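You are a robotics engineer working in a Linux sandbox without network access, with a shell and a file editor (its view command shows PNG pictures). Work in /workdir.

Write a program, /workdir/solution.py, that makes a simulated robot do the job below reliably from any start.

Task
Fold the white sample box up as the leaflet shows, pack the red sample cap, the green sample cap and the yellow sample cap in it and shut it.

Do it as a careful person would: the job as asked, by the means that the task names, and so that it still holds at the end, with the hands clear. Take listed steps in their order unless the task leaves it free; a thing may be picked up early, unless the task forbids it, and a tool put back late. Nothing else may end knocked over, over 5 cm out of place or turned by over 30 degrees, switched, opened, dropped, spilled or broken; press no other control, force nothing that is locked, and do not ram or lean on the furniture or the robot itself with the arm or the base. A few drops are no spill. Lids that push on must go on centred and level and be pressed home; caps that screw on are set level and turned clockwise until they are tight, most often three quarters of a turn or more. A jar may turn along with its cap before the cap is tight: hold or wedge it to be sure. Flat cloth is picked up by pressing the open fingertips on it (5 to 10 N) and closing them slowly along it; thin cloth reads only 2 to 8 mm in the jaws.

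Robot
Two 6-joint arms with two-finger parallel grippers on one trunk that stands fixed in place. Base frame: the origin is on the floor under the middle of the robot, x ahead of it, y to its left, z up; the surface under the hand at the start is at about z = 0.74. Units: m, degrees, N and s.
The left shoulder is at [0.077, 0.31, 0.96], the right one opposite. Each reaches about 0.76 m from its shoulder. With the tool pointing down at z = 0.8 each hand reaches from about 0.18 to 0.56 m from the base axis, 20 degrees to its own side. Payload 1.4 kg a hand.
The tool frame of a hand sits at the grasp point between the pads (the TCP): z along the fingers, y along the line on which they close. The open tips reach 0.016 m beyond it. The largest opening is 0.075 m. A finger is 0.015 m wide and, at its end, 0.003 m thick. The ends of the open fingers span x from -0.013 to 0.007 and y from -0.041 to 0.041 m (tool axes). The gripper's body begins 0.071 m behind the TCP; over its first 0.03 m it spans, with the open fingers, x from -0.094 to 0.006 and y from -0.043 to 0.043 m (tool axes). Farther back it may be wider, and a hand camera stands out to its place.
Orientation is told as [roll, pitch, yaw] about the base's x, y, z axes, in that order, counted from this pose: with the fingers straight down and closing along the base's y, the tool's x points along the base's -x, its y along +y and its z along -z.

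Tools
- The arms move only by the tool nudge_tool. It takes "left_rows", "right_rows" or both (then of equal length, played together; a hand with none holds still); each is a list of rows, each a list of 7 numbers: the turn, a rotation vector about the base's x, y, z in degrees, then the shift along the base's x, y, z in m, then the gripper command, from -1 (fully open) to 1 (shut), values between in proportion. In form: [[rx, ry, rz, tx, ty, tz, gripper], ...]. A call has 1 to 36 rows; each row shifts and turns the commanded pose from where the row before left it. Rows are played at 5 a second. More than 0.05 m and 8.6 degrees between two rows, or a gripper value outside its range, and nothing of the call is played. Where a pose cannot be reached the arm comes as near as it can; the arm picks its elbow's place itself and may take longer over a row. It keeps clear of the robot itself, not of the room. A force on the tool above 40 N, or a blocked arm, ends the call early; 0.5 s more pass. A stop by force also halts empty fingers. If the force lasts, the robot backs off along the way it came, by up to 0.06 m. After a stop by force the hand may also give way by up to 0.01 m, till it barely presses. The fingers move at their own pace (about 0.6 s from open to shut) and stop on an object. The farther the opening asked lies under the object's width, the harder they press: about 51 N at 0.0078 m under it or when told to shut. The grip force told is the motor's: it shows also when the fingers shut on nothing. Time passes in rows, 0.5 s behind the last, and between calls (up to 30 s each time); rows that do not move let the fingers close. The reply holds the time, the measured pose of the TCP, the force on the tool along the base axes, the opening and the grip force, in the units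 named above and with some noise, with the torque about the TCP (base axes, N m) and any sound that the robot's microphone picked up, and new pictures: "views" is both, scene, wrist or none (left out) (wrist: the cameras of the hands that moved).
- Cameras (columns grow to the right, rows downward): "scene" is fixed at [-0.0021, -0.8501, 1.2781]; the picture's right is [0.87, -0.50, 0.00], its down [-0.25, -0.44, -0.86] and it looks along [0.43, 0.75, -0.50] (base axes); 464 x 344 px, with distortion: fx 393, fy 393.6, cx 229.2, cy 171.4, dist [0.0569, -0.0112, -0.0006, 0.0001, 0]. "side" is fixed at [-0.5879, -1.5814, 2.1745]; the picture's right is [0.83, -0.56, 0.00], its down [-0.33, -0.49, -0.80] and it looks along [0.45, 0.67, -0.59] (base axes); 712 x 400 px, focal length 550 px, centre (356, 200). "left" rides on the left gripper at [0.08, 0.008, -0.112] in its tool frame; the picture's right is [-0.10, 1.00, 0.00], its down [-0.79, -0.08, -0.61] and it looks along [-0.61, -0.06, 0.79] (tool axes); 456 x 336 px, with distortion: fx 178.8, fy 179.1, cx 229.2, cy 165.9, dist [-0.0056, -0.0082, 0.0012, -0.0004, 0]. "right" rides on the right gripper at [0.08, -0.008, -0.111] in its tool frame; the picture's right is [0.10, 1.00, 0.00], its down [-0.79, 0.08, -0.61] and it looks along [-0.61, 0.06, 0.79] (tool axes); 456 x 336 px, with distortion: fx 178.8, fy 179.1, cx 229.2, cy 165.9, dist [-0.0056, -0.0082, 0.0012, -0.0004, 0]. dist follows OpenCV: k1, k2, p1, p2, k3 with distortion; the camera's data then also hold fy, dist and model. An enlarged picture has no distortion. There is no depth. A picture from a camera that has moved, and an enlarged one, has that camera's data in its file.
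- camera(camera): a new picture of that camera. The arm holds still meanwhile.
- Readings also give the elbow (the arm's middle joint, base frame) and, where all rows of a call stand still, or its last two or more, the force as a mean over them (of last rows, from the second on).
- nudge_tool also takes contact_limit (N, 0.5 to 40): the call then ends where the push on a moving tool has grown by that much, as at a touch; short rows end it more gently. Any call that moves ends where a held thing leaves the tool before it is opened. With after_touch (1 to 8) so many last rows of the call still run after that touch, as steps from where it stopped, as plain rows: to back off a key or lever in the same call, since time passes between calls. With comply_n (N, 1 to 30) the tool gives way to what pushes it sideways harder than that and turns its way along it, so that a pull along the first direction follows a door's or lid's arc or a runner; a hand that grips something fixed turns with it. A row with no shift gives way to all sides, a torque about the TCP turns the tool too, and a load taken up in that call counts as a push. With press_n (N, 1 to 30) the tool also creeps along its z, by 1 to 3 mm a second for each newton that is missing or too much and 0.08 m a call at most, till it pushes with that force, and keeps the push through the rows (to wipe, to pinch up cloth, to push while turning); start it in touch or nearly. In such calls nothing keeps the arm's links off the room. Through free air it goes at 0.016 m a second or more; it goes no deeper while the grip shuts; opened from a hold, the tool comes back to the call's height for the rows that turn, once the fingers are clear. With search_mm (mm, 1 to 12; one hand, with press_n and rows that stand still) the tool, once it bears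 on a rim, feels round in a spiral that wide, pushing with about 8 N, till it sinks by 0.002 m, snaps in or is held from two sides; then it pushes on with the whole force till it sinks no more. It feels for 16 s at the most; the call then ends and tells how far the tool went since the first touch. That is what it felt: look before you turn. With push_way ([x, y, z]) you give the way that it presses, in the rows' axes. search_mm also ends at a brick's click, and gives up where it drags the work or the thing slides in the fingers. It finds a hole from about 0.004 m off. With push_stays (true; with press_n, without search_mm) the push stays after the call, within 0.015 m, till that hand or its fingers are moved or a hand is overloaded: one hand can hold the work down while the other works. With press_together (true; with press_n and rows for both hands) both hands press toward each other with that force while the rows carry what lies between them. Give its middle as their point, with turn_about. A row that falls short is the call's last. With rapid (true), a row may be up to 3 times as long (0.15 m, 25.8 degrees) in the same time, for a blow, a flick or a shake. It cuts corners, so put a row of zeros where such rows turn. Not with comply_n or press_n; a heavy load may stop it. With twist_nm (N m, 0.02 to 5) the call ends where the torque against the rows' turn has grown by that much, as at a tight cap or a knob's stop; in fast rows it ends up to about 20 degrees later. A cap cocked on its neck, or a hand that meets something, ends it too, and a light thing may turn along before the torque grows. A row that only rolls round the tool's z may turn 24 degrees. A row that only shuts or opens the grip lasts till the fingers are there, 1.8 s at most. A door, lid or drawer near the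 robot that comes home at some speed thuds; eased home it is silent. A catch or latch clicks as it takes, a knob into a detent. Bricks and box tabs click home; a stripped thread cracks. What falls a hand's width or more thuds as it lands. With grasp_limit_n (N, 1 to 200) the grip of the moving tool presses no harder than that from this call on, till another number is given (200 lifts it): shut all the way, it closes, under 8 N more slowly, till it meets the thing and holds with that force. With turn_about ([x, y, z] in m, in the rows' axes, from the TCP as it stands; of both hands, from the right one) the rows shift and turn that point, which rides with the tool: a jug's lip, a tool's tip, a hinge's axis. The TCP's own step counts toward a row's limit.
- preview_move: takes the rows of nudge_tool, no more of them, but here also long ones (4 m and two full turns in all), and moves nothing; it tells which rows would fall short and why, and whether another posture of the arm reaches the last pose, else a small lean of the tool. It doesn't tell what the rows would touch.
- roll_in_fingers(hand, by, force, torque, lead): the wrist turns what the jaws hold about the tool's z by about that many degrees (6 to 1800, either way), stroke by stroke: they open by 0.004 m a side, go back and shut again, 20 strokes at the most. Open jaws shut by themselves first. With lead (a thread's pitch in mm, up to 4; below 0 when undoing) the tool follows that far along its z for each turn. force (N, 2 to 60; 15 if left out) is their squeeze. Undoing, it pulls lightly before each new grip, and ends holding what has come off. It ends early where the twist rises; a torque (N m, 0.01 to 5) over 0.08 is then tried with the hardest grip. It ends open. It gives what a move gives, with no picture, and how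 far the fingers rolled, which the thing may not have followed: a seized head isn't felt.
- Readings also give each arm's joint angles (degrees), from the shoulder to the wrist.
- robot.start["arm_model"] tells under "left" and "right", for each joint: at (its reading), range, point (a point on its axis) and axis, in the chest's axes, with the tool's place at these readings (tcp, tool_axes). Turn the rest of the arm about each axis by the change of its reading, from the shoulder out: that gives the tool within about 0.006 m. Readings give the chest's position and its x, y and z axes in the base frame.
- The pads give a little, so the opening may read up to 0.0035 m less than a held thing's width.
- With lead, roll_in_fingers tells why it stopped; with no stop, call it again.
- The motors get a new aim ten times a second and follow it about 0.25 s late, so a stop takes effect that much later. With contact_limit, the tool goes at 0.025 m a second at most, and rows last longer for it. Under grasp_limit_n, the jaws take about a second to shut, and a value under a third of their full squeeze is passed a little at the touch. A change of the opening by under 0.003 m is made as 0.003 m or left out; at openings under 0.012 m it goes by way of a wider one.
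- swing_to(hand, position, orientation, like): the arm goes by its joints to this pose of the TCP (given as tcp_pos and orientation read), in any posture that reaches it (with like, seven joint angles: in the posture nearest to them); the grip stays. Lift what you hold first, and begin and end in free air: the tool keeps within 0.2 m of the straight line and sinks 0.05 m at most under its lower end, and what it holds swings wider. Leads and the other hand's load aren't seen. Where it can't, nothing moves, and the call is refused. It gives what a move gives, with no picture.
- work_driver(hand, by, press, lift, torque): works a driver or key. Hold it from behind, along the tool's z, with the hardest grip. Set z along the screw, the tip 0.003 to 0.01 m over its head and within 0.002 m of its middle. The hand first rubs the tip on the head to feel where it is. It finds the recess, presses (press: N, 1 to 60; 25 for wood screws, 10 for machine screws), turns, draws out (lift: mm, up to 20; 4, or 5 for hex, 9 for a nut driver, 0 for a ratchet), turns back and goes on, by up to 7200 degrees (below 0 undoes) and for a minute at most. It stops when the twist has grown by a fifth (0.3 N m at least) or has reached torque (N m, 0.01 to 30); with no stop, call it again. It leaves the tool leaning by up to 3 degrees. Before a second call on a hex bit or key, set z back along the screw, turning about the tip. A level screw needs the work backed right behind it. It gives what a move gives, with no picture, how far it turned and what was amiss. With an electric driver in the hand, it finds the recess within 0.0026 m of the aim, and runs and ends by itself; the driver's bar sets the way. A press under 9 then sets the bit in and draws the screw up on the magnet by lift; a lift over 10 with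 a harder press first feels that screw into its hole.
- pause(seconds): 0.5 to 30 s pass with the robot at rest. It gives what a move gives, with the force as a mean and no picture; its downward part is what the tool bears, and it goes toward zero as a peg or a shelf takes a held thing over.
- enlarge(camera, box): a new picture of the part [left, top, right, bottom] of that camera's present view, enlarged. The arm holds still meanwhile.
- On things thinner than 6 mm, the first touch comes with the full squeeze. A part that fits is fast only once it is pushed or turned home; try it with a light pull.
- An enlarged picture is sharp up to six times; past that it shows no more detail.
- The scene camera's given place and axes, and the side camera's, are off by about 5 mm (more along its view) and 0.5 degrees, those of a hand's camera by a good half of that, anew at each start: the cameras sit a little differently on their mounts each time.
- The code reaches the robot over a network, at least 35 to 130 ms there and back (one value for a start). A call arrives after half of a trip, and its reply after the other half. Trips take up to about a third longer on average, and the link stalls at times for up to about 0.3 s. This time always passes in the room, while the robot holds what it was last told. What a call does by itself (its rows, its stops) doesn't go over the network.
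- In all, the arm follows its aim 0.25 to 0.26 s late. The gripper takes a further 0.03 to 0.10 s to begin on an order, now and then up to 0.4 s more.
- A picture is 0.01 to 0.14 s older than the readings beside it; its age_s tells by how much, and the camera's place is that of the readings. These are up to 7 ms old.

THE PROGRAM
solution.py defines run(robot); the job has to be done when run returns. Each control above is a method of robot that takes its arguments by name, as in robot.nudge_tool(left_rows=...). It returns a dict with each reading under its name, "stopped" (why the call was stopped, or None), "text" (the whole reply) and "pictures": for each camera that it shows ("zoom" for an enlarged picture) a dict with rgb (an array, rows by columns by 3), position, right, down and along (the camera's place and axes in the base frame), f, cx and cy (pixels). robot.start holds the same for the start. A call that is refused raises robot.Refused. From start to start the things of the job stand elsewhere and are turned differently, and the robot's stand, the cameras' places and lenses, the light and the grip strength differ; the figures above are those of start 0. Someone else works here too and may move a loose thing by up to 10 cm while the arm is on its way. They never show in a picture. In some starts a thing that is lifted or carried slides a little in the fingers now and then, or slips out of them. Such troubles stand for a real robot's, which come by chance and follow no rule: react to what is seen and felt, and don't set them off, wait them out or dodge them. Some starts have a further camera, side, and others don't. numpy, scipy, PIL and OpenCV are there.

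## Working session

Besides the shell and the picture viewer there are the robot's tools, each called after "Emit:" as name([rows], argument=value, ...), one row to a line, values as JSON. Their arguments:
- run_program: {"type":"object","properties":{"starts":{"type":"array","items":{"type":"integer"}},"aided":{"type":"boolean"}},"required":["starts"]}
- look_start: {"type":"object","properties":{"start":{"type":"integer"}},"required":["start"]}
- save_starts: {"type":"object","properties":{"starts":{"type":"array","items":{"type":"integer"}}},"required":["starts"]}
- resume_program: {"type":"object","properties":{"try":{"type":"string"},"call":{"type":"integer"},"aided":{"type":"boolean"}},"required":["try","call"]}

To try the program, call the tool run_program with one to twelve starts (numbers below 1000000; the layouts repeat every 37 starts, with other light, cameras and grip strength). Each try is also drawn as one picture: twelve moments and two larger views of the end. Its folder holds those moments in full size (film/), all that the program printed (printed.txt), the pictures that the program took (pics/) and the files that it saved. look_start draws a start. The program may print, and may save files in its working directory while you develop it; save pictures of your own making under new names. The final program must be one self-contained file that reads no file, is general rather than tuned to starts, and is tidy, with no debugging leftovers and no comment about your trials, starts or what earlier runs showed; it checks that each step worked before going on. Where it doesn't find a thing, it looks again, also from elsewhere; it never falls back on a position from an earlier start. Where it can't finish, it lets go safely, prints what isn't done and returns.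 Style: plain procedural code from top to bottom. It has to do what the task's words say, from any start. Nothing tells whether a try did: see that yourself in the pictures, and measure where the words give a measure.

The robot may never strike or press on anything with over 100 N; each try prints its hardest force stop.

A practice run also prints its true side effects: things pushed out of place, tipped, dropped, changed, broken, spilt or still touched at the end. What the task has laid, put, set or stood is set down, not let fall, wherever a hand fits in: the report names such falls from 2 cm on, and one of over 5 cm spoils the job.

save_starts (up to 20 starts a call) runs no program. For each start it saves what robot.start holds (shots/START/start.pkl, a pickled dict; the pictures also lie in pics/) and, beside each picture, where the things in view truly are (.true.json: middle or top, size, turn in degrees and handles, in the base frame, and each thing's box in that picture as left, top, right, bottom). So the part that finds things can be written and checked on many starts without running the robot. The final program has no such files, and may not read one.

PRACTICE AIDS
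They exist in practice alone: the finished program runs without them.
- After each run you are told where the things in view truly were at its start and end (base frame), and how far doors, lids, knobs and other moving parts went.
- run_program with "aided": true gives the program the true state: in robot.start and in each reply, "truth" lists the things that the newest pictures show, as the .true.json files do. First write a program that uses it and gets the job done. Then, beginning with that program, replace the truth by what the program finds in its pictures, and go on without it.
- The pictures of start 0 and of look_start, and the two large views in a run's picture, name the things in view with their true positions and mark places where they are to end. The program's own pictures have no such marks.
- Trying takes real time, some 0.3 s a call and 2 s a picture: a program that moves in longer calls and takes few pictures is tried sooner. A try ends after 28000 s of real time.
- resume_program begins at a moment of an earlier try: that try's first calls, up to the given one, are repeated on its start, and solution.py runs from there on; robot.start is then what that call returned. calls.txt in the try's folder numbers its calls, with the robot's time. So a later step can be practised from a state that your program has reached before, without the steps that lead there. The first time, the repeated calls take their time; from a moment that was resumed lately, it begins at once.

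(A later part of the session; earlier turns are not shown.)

```bash
cd /workdir; cat dev/v5.py dev/lay.py dev/geo.py; ls start0/pics; ls runs | tail -5
```

```text
import sys,pickle,time,types; sys.path.insert(0,'dev')
from lay import layout
exec(''.join(open('src/%s.py'%f).read() for f in('a_base','b_move','c_see','z_run')))
for s in range(37):
    z=pickle.load(open('shots/%d/start.pkl'%s,'rb')); begin(types.SimpleNamespace(start=z)); T=layout(s); t0=time.time()
    V=[make_view(h,z['pictures'][h]) for h in('right','left')]
    ok=search(V[0],np.arange(0,360,5)); ok2=absorb(V[1]) if ok else None; b=T['white sample box']; S.edge=150
    caps=[]
    for c in COLOURS:
        for v in V:
            m,sh=find_cap(v,c); caps.append('   -   ' if m is None else '%3.0f/%.1f'%(norm(m-np.array(T[c+' sample cap']['centre'][:2])*1000),sh))
    print(s,ok,ok2,(S.estimate[:2]-np.array(b['centre'][:2])*1000).round(0),round(wrap(S.estimate[2]-b['yaw']),1),round(S.estimate[3]),*caps,'%.1fs'%(time.time()-t0))
import json,glob,numpy as np
def layout(s):
    T={}
    for f in glob.glob('/workdir/shots/%d/pics/*.true.json'%s):
        d=json.load(open(f)); d=d if isinstance(d,list) else d.get('things',d)
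        for t in d: T[t['name']]=t
    return T
if __name__=='__main__':
    L=[]
    for s in range(37):
        T=layout(s); c=lambda n:np.array(T[n].get('centre',T[n].get('top')))*1000 if n in T else np.full(3,np.nan)
        b=c('white sample box'); j=c('purple paste jar'); lf=c('box leaflet')
        L.append((j[0]-45,s,'%2d xe %3.0f jar y %3.0f teal %4.0f,%3.0f box %3.0f,%4.0f,%3.0f,%3.0f leaf %3.0f,%4.0f,%4.0f caps %s'%(s,j[0]-45,j[1],*c('teal box')[:2],b[0],b[1],b[2],T['white sample box']['yaw']%360,lf[0],lf[1],T.get('box leaflet',{}).get('yaw',np.nan),' '.join('%3.0f,%3.0f'%tuple(c(k+' sample cap')[:2]) for k in('red','green','yellow')))))
    for l in sorted(L,key=lambda l:(np.nan_to_num(l[0]),l[1])): print(l[2])
    print(layout(0)['teal box'],layout(2).get('box leaflet'),layout(0)['red sample cap'])
def chain(a,b,r,n): return [(*(np.array(a,float)+(np.array(b,float)-a)*t),r) for t in np.linspace(0,1,n)]
BODY=np.array([(x,y,-75,13) for x in(-84,-58,-32,-6) for y in(-31,0,31)]+chain((-44,0,-112),(-44,0,-175),29,4)+chain((0,0,-150),(60,0,-131),9,4)+[(90,0,-121,19)])/1000
FINGER=np.array([(0,1.6,13,3),(0,2,4,4),(-10,2,4,4),(1,3,-9,5),(-22,3,-9,5),(1,6,-24,6),(-18,6,-24,6),(-36,6,-24,6),(-4,13,-50,11),(-30,13,-50,11),(-52,13,-48,11),(-72,13,-56,10),(-88,13,-60,8)])/1000
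def spheres(h,q,w):
    p,R,pts,axs,J=fk(h,q,True)
    F=FINGER+[0,w/2000,0,0]; H=np.vstack([F,F*[1,-1,1,1],BODY]); H=np.c_[p+H[:,:3]@R.T,H[:,3]]
    out=(pts[4]-pts[5])@axs[4]; o=axs[4]*np.sign(out); c=pts[4]-o*abs(out)
    wrist=[(*(c+o*0.04),.036),(*(c+o*0.066),.036),(*c,.03),(*pts[3],.036),(*((pts[3]+c+o*0.07)/2),.028)]
    fore=chain(pts[2],pts[3],.033,8)[:-1]
    upper=chain(pts[1],pts[2],.036,8)+chain(pts[0]-[0,0,.05],pts[0],.04,3)
    return H,np.array(wrist),np.array(fore),np.array(upper)
def gap(A,B): return (np.linalg.norm(A[:,None,:3]-B[None,:,:3],axis=2)-A[:,None,3]-B[None,:,3]).min()
def boxgap(A,lo,hi): return (np.linalg.norm(np.maximum(np.maximum(lo-A[:,:3],A[:,:3]-hi),0),axis=1)-A[:,3]).min()
def gaps(poses):
    out={}; A={}
    for h,(p,R,w) in poses.items():
        q,e=ik(h,p,R); A[h]=H,Wr,Fo,Up=spheres(h,q,w); r=S['arm'][h]['rng']
        out[h[0]]=dict(q=q.round(0),lim=round(float(np.minimum(q-r[:,0],r[:,1]-q).min()-e*1000)),slab=round(1000*boxgap(np.vstack([H,Wr]),np.array([-1,-.42,.79]),np.array([.15,.42,.86]))),own=round(1000*gap(np.vstack([H,Wr]),Up)))
    if len(A)==2: out['two']=round(1000*gap(np.vstack(A['left']),np.vstack(A['right'])))
    return out
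000_left.json
000_left.png
000_right.json
000_right.png
000_scene.json
000_scene.png
000_side.json
000_side.png
070_start2
071_start2
072_start11
072_start2
072_start7
```

```bash
cd /workdir; python3 dev/lay.py | head -37; cat dev/e15.py; cat dev/mont.py; ls runs/071_start2 runs/071_start2/pics | head -40
```

```text
21 xe nan jar y nan teal  nan,nan box 387,-109,741,157 leaf nan, nan, nan caps 366,214 536,247 267,183
34 xe nan jar y nan teal  nan,nan box 333,-141,741,148 leaf nan, nan, nan caps 284,113 428,134 525,158
 2 xe 190 jar y 345 teal  420,430 box 409,-180,741,172 leaf nan, nan, nan caps 278,177 496,147 381,129
 3 xe 190 jar y 245 teal  420,330 box 489,-146,741,171 leaf nan, nan, nan caps 236,162 401,129 273,-37
13 xe 190 jar y 345 teal  nan,nan box 402, -93,741,143 leaf nan, nan, nan caps 258,242 485,190 389,146
29 xe 190 jar y 295 teal  420,380 box 423,-169,741,165 leaf nan, nan, nan caps 275, 55 334,193 473,215
10 xe 240 jar y 245 teal  nan,nan box 423,-248,741,152 leaf nan, nan, nan caps 329, 58 379,154 273,165
12 xe 240 jar y 245 teal  nan,nan box 426,-192,741,223 leaf nan, nan, nan caps 420, 98 300,155 579, 24
14 xe 240 jar y 195 teal  470,280 box 401,-302,741,148 leaf nan, nan, nan caps 294, 35 428, 95 552, 28
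17 xe 240 jar y 345 teal  nan,nan box 388,-146,741,220 leaf nan, nan, nan caps 334,160 474,127 603,252
22 xe 240 jar y 395 teal  nan,nan box 482, -58,741,166 leaf nan, nan, nan caps 333,226 448,228 553,286
32 xe 240 jar y 345 teal  nan,nan box 466,-157,741,158 leaf nan, nan, nan caps 562,135 410,253 426,158
35 xe 240 jar y 395 teal  nan,nan box 414,-102,741,145 leaf nan, nan, nan caps 363,186 370,312 470,255
36 xe 240 jar y 245 teal  nan,nan box 478,-236,741,358 leaf nan, nan, nan caps 297, 85 612,143 439,152
 0 xe 290 jar y 295 teal  nan,nan box 533,-187,741,173 leaf nan, nan, nan caps 353,183 356,  6 591,193
 1 xe 290 jar y 295 teal  nan,nan box 505,-209,741,160 leaf nan, nan, nan caps 322,-41 330,138 649,199
 5 xe 290 jar y 245 teal  520,330 box 454,-226,741,193 leaf nan, nan, nan caps 333, 23 535,130 464, 35
 6 xe 290 jar y 395 teal  520,480 box 514,  64,741,163 leaf nan, nan, nan caps 373,306 319,205 622,302
 7 xe 290 jar y 295 teal  nan,nan box 467,-203,741,168 leaf nan, nan, nan caps 470,183 382,127 646,131
 8 xe 290 jar y 245 teal  520,330 box 467,-224,741,171 leaf nan, nan, nan caps 521, 21 680, 39 361,164
15 xe 290 jar y 245 teal  nan,nan box 492,-201,741,164 leaf nan, nan, nan caps 361, 20 482, 72 343,161
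18 xe 290 jar y 395 teal  nan,nan box 415, -91,741,166 leaf nan, nan, nan caps 341,253 492,227 651,242
19 xe 290 jar y 295 teal  nan,nan box 452,-128,741,153 leaf nan, nan, nan caps 640,115 501,206 533,103
20 xe 290 jar y 295 teal  nan,nan box 460,-249,741,219 leaf nan, nan, nan caps 368, 49 586,139 554, 35
24 xe 290 jar y 345 teal  nan,nan box 524,-148,741,176 leaf nan, nan, nan caps 371,122 516,146 677, 97
26 xe 290 jar y 295 teal  520,380 box 449,-278,741,201 leaf nan, nan, nan caps 521,199 481, 20 613,172
28 xe 290 jar y 195 teal  nan,nan box 467,-303,741,186 leaf nan, nan, nan caps 346, 13 433,  3 419,108
33 xe 290 jar y 245 teal  nan,nan box 501,-213,741,156 leaf nan, nan, nan caps 474, 54 395,148 655, 39
 4 xe 340 jar y 395 teal  nan,nan box 506,-145,741,178 leaf nan, nan, nan caps 403,203 742,218 594,281
 9 xe 340 jar y 345 teal  nan,nan box 493,-125,741,214 leaf nan, nan, nan caps 397,161 533,175 643,245
11 xe 340 jar y 345 teal  570,430 box 484,-158,741,203 leaf nan, nan, nan caps 483,157 437,251 593,143
16 xe 340 jar y 295 teal  570,380 box 478,-183,741,148 leaf nan, nan, nan caps 429,175 590,108 749,170
23 xe 340 jar y 295 teal  nan,nan box 497,-176,741,153 leaf nan, nan, nan caps 403,202 451,106 601, 68
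25 xe 340 jar y 345 teal  nan,nan box 494,-191,741,182 leaf nan, nan, nan caps 388,130 632, 87 674,183
27 xe 340 jar y 245 teal  nan,nan box 545,-194,741,133 leaf nan, nan, nan caps 453, 35 491,138 618, 61
30 xe 340 jar y 345 teal  nan,nan box 482,-157,741,159 leaf nan, nan, nan caps 473,244 411,124 624,192
31 xe 340 jar y 345 teal  nan,nan box 502,-161,741,212 leaf nan, nan, nan caps 453,248 516,120 652,169
def run(robot):
    begin(robot,0); st['lax']=1; T=truth(robot.start); b=T['box']; c=np.array([*b['centre'][:2],0.74]); out=[]
    st['c']=np.array([0.40,-0.12,0.74]); st['B']=Rz(180)
    def snap(h,r): out.append((h,{k:v for k,v in r.items() if k not in('pictures','text','truth')},r['pictures'][h]))
    for h in HANDS: snap(h,robot.start)
    PO={'right':[((110,45,50),(90,0,8)),((-110,45,50),(90,0,8)),((-140,45,40),(90,0,20,-5,0)),((45,-170,50),(0,)),((110,110,45),(295,0,20)),((-110,110,45),(295,0,20)),((0,30,40),(0,0,20)),((0,200,50),(0,0,0,0,8)),((0,220,45),(0,0,0,0,45)),((0,60,90),(0,0,0,0,25)),((0,0,150),(0,)),((110,45,50),(90,0,8)),((0,-100,120),(45,10,10)),((110,45,50),(90,0,8))],
        'left':[((5,-45,40),(0,14,-20)),((-110,-110,45),(55,18,-25)),((110,-110,45),(45,0,-20)),((0,-200,50),(0,10,0,0,-12)),((0,-170,60),(0,15,0,0,-45)),((0,-80,85),(0,15,0,0,-60)),((0,-80,50),(0,15,0,0,0)),((5,30,40),(0,10,-22)),((0,-200,80),(90,0,0,0,-43)),((0,-150,150),(0,)),((5,-45,40),(0,14,-20))]}
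    for h in('right','left'):
        park(other(h))
        for P,o in PO[h]: snap(h,travel(views='wrist',**{h:tp(h,P,ori(*o),w=60)}))
    pickle.dump((b,S['arm'],out),open('data.pkl','wb'))
import sys
from PIL import Image,ImageDraw
def mont(fs,cols,out='/workdir/pics/m.png',sc=1.0):
    ims=[Image.open(f).convert('RGB') if isinstance(f,str) else Image.fromarray(f) for f in fs]
    w=int(max(i.width for i in ims)*sc); h=int(max(i.height for i in ims)*sc)
    W=Image.new('RGB',(w*cols,h*((len(ims)+cols-1)//cols)))
    for i,im in enumerate(ims):
        im=im.resize((int(im.width*sc),int(im.height*sc)),Image.LANCZOS)
        if isinstance(fs[i],str): ImageDraw.Draw(im).text((3,3),fs[i].split('/')[-1][:-4],fill=(255,255,0))
        W.paste(im,((i%cols)*w,(i//cols)*h))
    W.save(out)
if __name__=='__main__':
    mont(sys.argv[3:],int(sys.argv[1]),sc=float(sys.argv[2]))
runs/071_start2:
calls.txt
film
film.png
hist.pkl
pics
printed.txt
solution.py

runs/071_start2/pics:
493_zoom.json
493_zoom.png
498_left.json
498_left.png
499_zoom.json
499_zoom.png
502_left.json
502_left.png
502_right.json
502_right.png
503_zoom.json
503_zoom.png
504_left.json
504_left.png
504_right.json
504_right.png
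505_zoom.json
505_zoom.png
506_left.json
506_left.png
506_right.json
506_right.png
507_zoom.json
507_zoom.png
508_left.json
508_left.png
508_right.json
508_right.png
509_zoom.json
509_zoom.pngTraceback (most recent call last):
  File "/workdir/dev/lay.py", line 15, in <module>
    print(layout(0)['teal box'],layout(2).get('box leaflet'),layout(0)['red sample cap'])
          ~~~~~~~~~^^^^^^^^^^^^
KeyError: 'teal box'
```

View /workdir/start0/pics/000_scene.png

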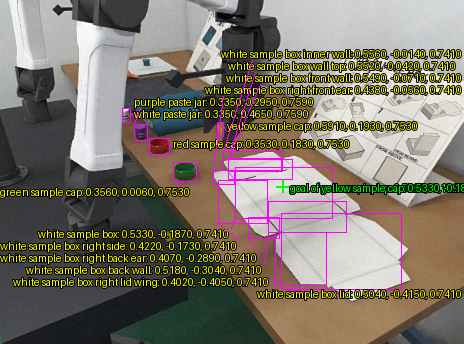

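View /workdir/start0/pics/000_side.png

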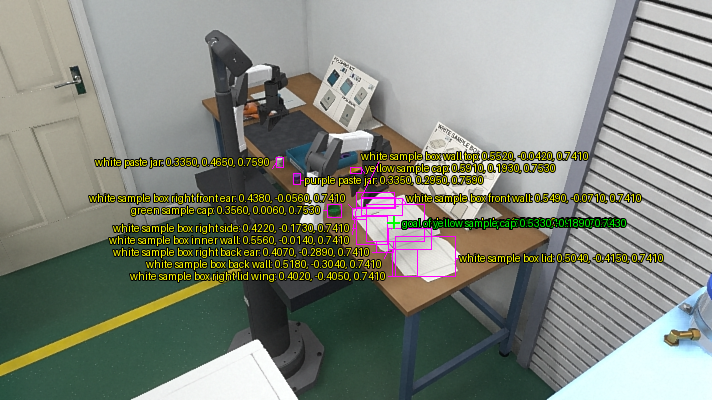

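```bash
cd /workdir; for r in 039 045 047 050 051; do echo == $r; grep -a -E "back|done|up |carried|squeeze|SOUND|drag|left" runs/${r}_start2/printed.txt | cut -c1-210 | head -14; sed -n '/^def run/,$p' runs/${r}_start2/solution.py | cut -c1-220; done
```

```text
== 039
#46 back [0.393, -0.143, 0.741] 178.0  rs=90 rbe=-39 rfe=-39
#77 back [0.392, -0.144, 0.741] 177.0  ls=91 rs=90 lbe=-40 rfe=-39 lfe=-40 rbe=-39
def run(robot):
    begin(robot,2,('037_start2',15))
    for sx in(1,-1):
        pinch('right',(sx*86.4,45),(sx,0),51.6,ori(90,0,8)); T=loc('pinched'); follow('left'); loc()
        n='right side' if sx>0 else 'left side'
        plow('right',(sx*86.4,45),(sx,0),51.6,ori(90,0,20,sx*5,0),T[n]['now'],zend=10 if sx>0 else 3)
== 045
#144 back [0.389, -0.151, 0.741] -180.0  rbe=86 lfe=-19 lbe=89 rs=91 iw=13 ls=92 rfe=-39
def run(robot):
    begin(robot,2,('044_start2',111))
    unhold('left',90); park('left')
    pinch('right',(45,-149),(0,-1),51,ori(0,0,0),top=36,Q=18); loc('pinched')
    move(right=[tp('right',(0,-100,110),ori(0,0,20))],v=0.03)
    hold('right',(0,30,3),ori(0,0,20),18)
    ear2('left',-1,-1,ori(270,15,-28))
    ear2('left',1,-1,ori(270,0,-25))
    plowfront('left',ori(0,10,0,0,-12))
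== 047
#144 back [0.392, -0.15, 0.741] 177.0  lfe=92 rbe=86 lbe=89 rs=91 iw=13 ls=79 rfe=-39
#160 back [0.392, -0.15, 0.741] 177.0  rfe=94 lbe=89 rbe=86 rs=72 ls=79 iw=13 lfe=92
#162 up l [ 96.4 -59.3  43.9]  F [ 3. -2.  4.] w 0.0 41.6
#163 up [0.392, -0.15, 0.741] 177.0  rfe=94 rbe=86 rs=92 lbe=89 ls=79 lfe=92 iw=13
#167 up l [-96.4 -74.3  37.8]  F [-4. -0. -0.] w 0.0 41.6
#168 up [0.392, -0.15, 0.741] 178.0  lfe=92 rbe=86 lbe=89 ls=92 rs=91 iw=13 rfe=94
#182 back [0.392, -0.15, 0.741] 178.0  iw=15 rbe=86 lbe=89 rs=91 wt=2 ls=92 fw=42 rfe=94 lfe=92
1,-7,-11 STOP stopped in row 2 (left hand): the held thing left the tool; the commanded pose is now the measured one
def run(robot):
    begin(robot,2,('045_start2',127)); loc()
    ear('left',-1,-1,ori(55,18,-25))
    ear('left',1,-1,ori(45,0,-20))
    upright('left',1,ori(45,0,-20))
    upright('left',-1,ori(55,18,-25),y=-75)
    plowfront('left',ori(0,10,0,0,-12))
    front('left',0,lx=15)
== 050
SOUND 227 click, click
def run(robot):
    begin(robot,2,('048_start2',214)); st['lax']=1
    h='left'; o='right'; d=(0,1); reset(h); sh('now',h)
    def R(l): return ori(0,15,0,0,-l)
    def pose(y,z,l,w,Fy=0,Fz=0,wc=None): return aim(h,(0,y,z),R(l),(0,Fy,Fz),w,finger(R(l),d,w),wc)
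    for l in(-8,10,-8,10,-8,10,0):
        p,Rr,g=pose(-86,15,l,0,0,-2)
        move(left=[(p,Rr,1)],wv=4,hold=1,extra=dict(grasp_limit_n=30)); sh('a%d'%l,h); loc(upd=False)
    move(left=[pose(-72,18,0,30)],hold=2,extra=dict(grasp_limit_n=200)); sh('a',h); loc(upd=False)
    move(left=[pose(-72,90,0,30)],hold=2); loc(upd=False)
== 051
#244 carried [0.404, -0.027, 0.742] -176.0  wt=81 iw=98 fw=90 rfe=90 lfe=90 rs=91 ls=91 lbe=89 rbe=86
#291 carried [0.407, 0.043, 0.742] -176.0  wt=81 iw=98 fw=90 rfe=90 lfe=90 rs=91 ls=91 rbe=86 lbe=89
STOP stopped in row 6 (left hand): the arm was blocked (hand on something outside); the commanded pose is now the measured one
STOP stopped in row 9 (left hand): the arm was blocked (hand on something outside); the commanded pose is now the measured one
50 [ 0. -1.  2.] STOP stopped in row 9 (left hand): the arm was blocked (hand on something outside); the commanded pose is now the measured one
75 [ 54.   6. -21.] STOP stopped in row 9 (left hand): the arm was blocked (hand on something outside); the commanded pose is now the measured one
95 [ 7.  1. -2.] STOP stopped in row 9 (left hand): the arm was blocked (hand on something outside); the commanded pose is now the measured one
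115 [-3.  0.  1.] STOP stopped in row 8 (left hand): the arm was blocked (hand on something outside); the commanded pose is now the measured one
STOP stopped in row 3 (left hand): the arm was blocked (hand on something outside); the commanded pose is now the measured one
#321 back [0.395, 0.044, 0.742] -170.0  rlw=20 rbe=86 lbe=89 rs=91 ls=91 iw=98 wt=81
IK! left [ 0.505 -0.128  0.758] [40. 91.  5. 60. 85. 45.] 0.0139
REACH 338 left hand out of reach, approached as far as the arm can row 1 (row 1: the arm is stretched; short by 0.008 m and 0.0 degrees)
IK! left [ 0.512 -0.13   0.758] [39. 91.  5. 59. 85. 45.] 0.021
REACH 339 left hand out of reach, approached as far as the arm can row 1 (row 1: the arm is stretched; short by 0.004 m and 1.0 degrees)
def run(robot):
    begin(robot,2,('050_start2',232))
    unhold('right',90); park('right')
    carry('left',lambda:ori(0,10,-3),(0.40,-0.03),180)
    pack('left',(0.381,0.129),(0,35),270+20,10)
    pack('left',(0.496,0.147),(-33,-25),315,10)
    pack('left',(0.278,0.177),(36,-25),315,10)
    T=truth(); print([(k[0],((np.array(t['centre'])-st['c'])@st['B']*1000).round(),t.get('tilt')) for k,t in T.items() if 'cap' in k])
    carry('left',lambda:ori(0,5,0),(0.40,0.04),180)
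    for sx in(1,-1):
        park('left') if sx>0 else None
        pinch('right',(sx*82,265),(sx,0),43.5,ori(90,0,8),top=28); T=loc('pinched')
        if sx>0: hold('left',(5,180,3),ori(0,14,-20),18)
        plow2('right',(sx*82,265),(sx,0),43.5,ori(90,0,20,sx*5,0),T['right lid wing' if sx>0 else 'left lid wing']['now'])
```

```bash
cd /workdir; sed -n '/^def run/,$p' runs/048_start2/solution.py | cut -c1-200; cut -c1-200 runs/048_start2/printed.txt | head -20;  cut -c1-160 runs/050_start2/printed.txt | head -20; echo; cut -c1-170 runs/039_start2/printed.txt | head -16; for r in 037 040 041 042 043 044; do echo == $r; sed -n '/^def run/,$p' runs/${r}_start2/solution.py | cut -c1-200; done | head -50
```

```text
def run(robot):
    begin(robot,2,('047_start2',208)); st['lax']=1
    h='left'; o='right'; d=(0,1); reset(h); sh('now',h)
    move(right=[holdpose(o,(0,0))],v=0.03)
    def R(l): return ori(0,15,0,0,-l)
    def pose(y,z,l,w,Fy=0,Fz=0,wc=None): return aim(h,(0,y,z),R(l),(0,Fy,Fz),w,finger(R(l),d,w),wc)
    move(left=[pose(-58,22,3,38,0,-4)],hold=2); sh('a',h); loc(upd=False)
    p,Rr,g=pose(-80,18,0,12,0,-2)
    move(left=[(p,Rr,1)],v=0.004,hold=5,extra=dict(grasp_limit_n=25)); sh('a',h); loc(upd=False)
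    move(left=[(p,Rr,1)],hold=5); sh('a',h); loc(upd=False)
    move(left=[pose(-72,18,0,30)],hold=2,extra=dict(grasp_limit_n=200)); sh('a',h); loc(upd=False)
    move(left=[pose(-72,90,0,30)],hold=2); loc(upd=False)
#208 now l [ -0.5 -91.6  33.3] [ -0.2 -64.6  33.6] F [ 0.  0. -1.] w 27.0 4.8
#210 a l [ -2.1 -93.2  19.4] [ -2.1 -55.1  21.4] F [-0. -0.  3.] w 38.2 0.7
#211 loc [0.391, -0.148, 0.741] 178.0  iw=42 fw=89 wt=98 rfe=90 lfe=91 lbe=89 rbe=86 rs=91 ls=92
#212 a l [ -1.3 -92.4  19.1] [ -1.3 -70.4  19.5] F [ 1. -1.  3.] w 22.0 21.6
#213 loc [0.391, -0.148, 0.741] 178.0  iw=65 fw=89 wt=95 rfe=90 lfe=90 lbe=89 rbe=86 rs=91 ls=92
#214 a l [ -1.3 -92.3  19. ] [ -1.3 -70.7  19.4] F [-0. -1.  3.] w 21.6 19.9
#215 loc [0.391, -0.148, 0.741] 178.0  iw=66 fw=89 wt=95 rfe=90 lfe=90 lbe=89 rbe=86 rs=91 ls=92
#216 a l [ -2.7 -93.6  19.9] [ -2.7 -64.1  20.8] F [ 0. -0.  2.] w 29.5 0.5
#217 loc [0.391, -0.148, 0.741] 178.0  iw=56 fw=88 wt=94 rfe=90 lfe=90 lbe=89 rbe=86 rs=91 ls=92
#219 loc [0.391, -0.149, 0.741] 178.0  iw=34 wt=56 lbe=89 rbe=86 fw=52 rfe=89 lfe=90 rs=91 ls=91
#214 now l [ -1.4 -92.2  18.8] [ -1.4 -70.6  19.2] F [ 1. -1.  2.] w 21.6 21.0
#215 a-8 l [ -1.  -92.1  21.9] [ -0.8 -69.5  19.7] F [ 2. -7.  4.] w 22.7 33.9
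#216 loc [0.391, -0.148, 0.741] 178.0  iw=73 fw=91 wt=88 rfe=93 lbe=89 rbe=86 rs=91 ls=91
#217 a10 l [ -3.  -92.2  19.2] [ -2.3 -78.4  21.3] F [-3.  3.  6.] w 14.0 31.5
#218 loc [0.391, -0.148, 0.741] 178.0  iw=103 fw=89 wt=70 rfe=90 lbe=89 rbe=86 rs=91 ls=91
#219 a-8 l [ -1.1 -92.3  21.7] [ -0.9 -82.   20.5] F [ 1. -5.  4.] w 10.4 26.3
#220 loc [0.391, -0.148, 0.741] 178.0  iw=110 fw=90 wt=70 rfe=90 lbe=89 rbe=86 rs=91 ls=91
#221 a10 l [ -3.1 -92.8  18.3] [ -2.3 -80.   20.1] F [-1.  3.  5.] w 13.0 30.3
#222 loc [0.392, -0.147, 0.741] 178.0  iw=109 fw=90 wt=66 rfe=90 lbe=89 rbe=86 rs=91 ls=91
#223 a-8 l [ -1.1 -93.5  20. ] [ -0.8 -82.8  18.6] F [ 3. -6.  4.] w 10.8 29.1
#224 loc [0.392, -0.148, 0.741] 178.0  iw=103 fw=90 wt=78 rfe=90 lbe=89 rbe=86 rs=91 ls=91
#225 a10 l [ -3.  -94.3  16.5] [ -2.3 -81.4  18.2] F [-1.  3.  4.] w 13.0 31.0
#226 loc [0.393, -0.146, 0.741] 180.0  iw=106 fw=90 wt=73 rfe=90 lbe=89 rbe=86 rs=91 ls=91
SOUND 227 click, click
#227 a0 l [ -1.3 -92.8  17.3] [ -1.  -83.8  17.1] F [ 2. -2.  6.] w 9.0 27.4
#228 loc [0.393, -0.146, 0.741] 180.0  iw=100 fw=90 wt=81 rfe=90 lbe=89 rbe=86 rs=91 ls=91
#229 a l [ -2.6 -98.5  16.6] [ -2.4 -68.6  16.8] F [ 0. -1. -1.] w 29.9 0.1
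#230 loc [0.394, -0.146, 0.741] 180.0  iw=98 fw=90 wt=81 rfe=90 lbe=89 rbe=86 rs=91 ls=91
#232 loc [0.394, -0.146, 0.741] 180.0  wt=81 iw=98 fw=90 lbe=89 rbe=86 rfe=90 rs=91 ls=91

#19 down r [148.9  46.4   0.6] [74.  46.6  2.4] F [ 0. -0. 24.] w 74.9 0.0
#20 close r [141.6  46.7   0.5] [78.2 46.7  2.2] F [ 1. -0. 25.] w 63.4 11.0
#21 lift r [127.1  46.2  31.8] [77.2 46.2  3.9] F [ 2.  0. 23.] w 57.2 8.7
#24 pinched [0.393, -0.143, 0.741] 178.0  rs=14
#25 loc [0.393, -0.143, 0.741] 178.0  rs=14
50 [ 5. -2.  4.] 75 [-3. -1. -2.] 95 [-5. -1. -3.] 115 [4. 2. 1.] 135 [2. 2. 1.] 
#36 10 [-32.9  31.2] [0.393, -0.143, 0.741] 178.0  rs=139 rfe=-9 rbe=-9
#38 14 [-36.9  27.7] [0.393, -0.143, 0.741] 178.0  rs=145 rfe=-22 rbe=-22
#40 17 [-39.9  24.5] [0.393, -0.143, 0.741] 178.0  rs=150 rfe=-39 rbe=-39
#42 20 [-43.5  17.7] [0.393, -0.143, 0.741] 178.0  rfe=-75 rs=160 rbe=-75
#44 23 [-44.5  15.9] [0.393, -0.143, 0.741] 178.0  rfe=-79 rs=162 rbe=-79
#46 back [0.393, -0.143, 0.741] 178.0  rs=90 rbe=-39 rfe=-39
#50 down r [-66.9  43.7   1.8] [-141.    43.8   -1.5] F [ 5. -0. 24.] w 74.2 0.0
#51 close r [-73.3  43.8   1.6] [-135.2   43.9   -1.3] F [-1. -1. 24.] w 61.9 12.1
#52 lift r [-71.2  44.3   0.1] [-118.6   44.3   25.9] F [-1. -0. 20.] w 54.0 7.7
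#55 pinched [0.392, -0.143, 0.741] 178.0  ls=14 rs=90 rfe=-39 rbe=-39
== 037
def run(robot):
    begin(robot,2); loc(r=robot.start)
    drag({'left':((0,-120,3),ori(0,14,-20)),'right':((0,200,3),ori(0))},(0.385,-0.125),182,8)
    hold('left',(5,-45,3),ori(0,14,-20),18,(0,2))
    T=fold('right',(86.4,45),(1,0),51.6,ori(90,0,15,10,0),158,jam=1)
    T=fold('right',(-86.4,45),(-1,0),51.6,ori(90,0,15,-10,0),158,jam=1)
    T=ear('right',-1,1,T['left side']['now'],ori(295,0,20),T['left back ear']['now'])
    T=ear('right',1,1,T['right side']['now'],ori(295,0,20),T['right back ear']['now'])
== 040
def run(robot):
    begin(robot,2,('039_start2',77))
    ear('right',-1,1,90,ori(295,0,20),-39,give=5)
    ear('right',1,1,90,ori(295,0,20),-39,give=5)
    unhold('left',90); park('left')
    pinch('right',(0,-146),(0,-1),51,ori(0,0,0),top=38); loc('pinched')
    move(right=[tp('right',(0,-100,110),ori(0,0,20))],v=0.03)
    hold('right',(0,30,3),ori(0,0,20),18)
    ear('left',-1,-1,90,ori(55,15,-25),-39,give=5)
    ear('left',1,-1,90,ori(45,0,-20),-39,give=5)
    plowfront('left',ori(0,10,0,0,-12))
    front('left',0,lx=15)
== 041
def run(robot):
    begin(robot,2,('040_start2',157))
    upright('left',1,ori(45,0,-20))
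    upright('left',-1,ori(55,15,-25),y=-75)
    plowfront('left',ori(0,10,0,0,-12))
    front('left',0,lx=15)
== 042
def run(robot):
    begin(robot,2,('041_start2',208)); st['lax']=1
    h='left'; o='right'; d=(0,1); reset(h); sh('now',h)
    def R(l): return ori(0,15,0,0,-l)
    def pose(y,z,l,w,Fy=0,Fz=0,wc=None): return aim(h,(0,y,z),R(l),(0,Fy,Fz),w,finger(R(l),d,w),wc)
    move(left=[pose(-60,28,4,35,2,-1)],hold=2); sh('a',h); loc(upd=False)
    move(left=[pose(-70,24,0,25,2,0)],hold=2); sh('a',h); loc(upd=False)
    move(left=[pose(-81,24,0,12,1,0,0)],hold=5); sh('a',h); loc(upd=False)
    move(left=[pose(-81,24,0,12,0,-6,0)],hold=2); sh('a',h); loc(upd=False)
    move(left=[pose(-81,24,0,12,0,-12,0)],hold=2); sh('a',h); loc(upd=False)
    move(left=[pose(-81,24,0,12,0,0,0)],hold=2)
    move(left=[pose(-72,24,0,30)],hold=2); sh('a',h); loc(upd=False)
    move(left=[pose(-72,90,0,30)],hold=2); zoom((0,-80,25),0.09); loc(upd=False)
== 043
def run(robot):
    begin(robot,2,('039_start2',77))
    ear2('right',-1,1,ori(270,0,20))
    ear2('right',1,1,ori(270,0,20))
    unhold('left',90); park('left')
    pinch('right',(0,-146),(0,-1),51,ori(0,0,0),top=36,Q=22); loc('pinched')
```

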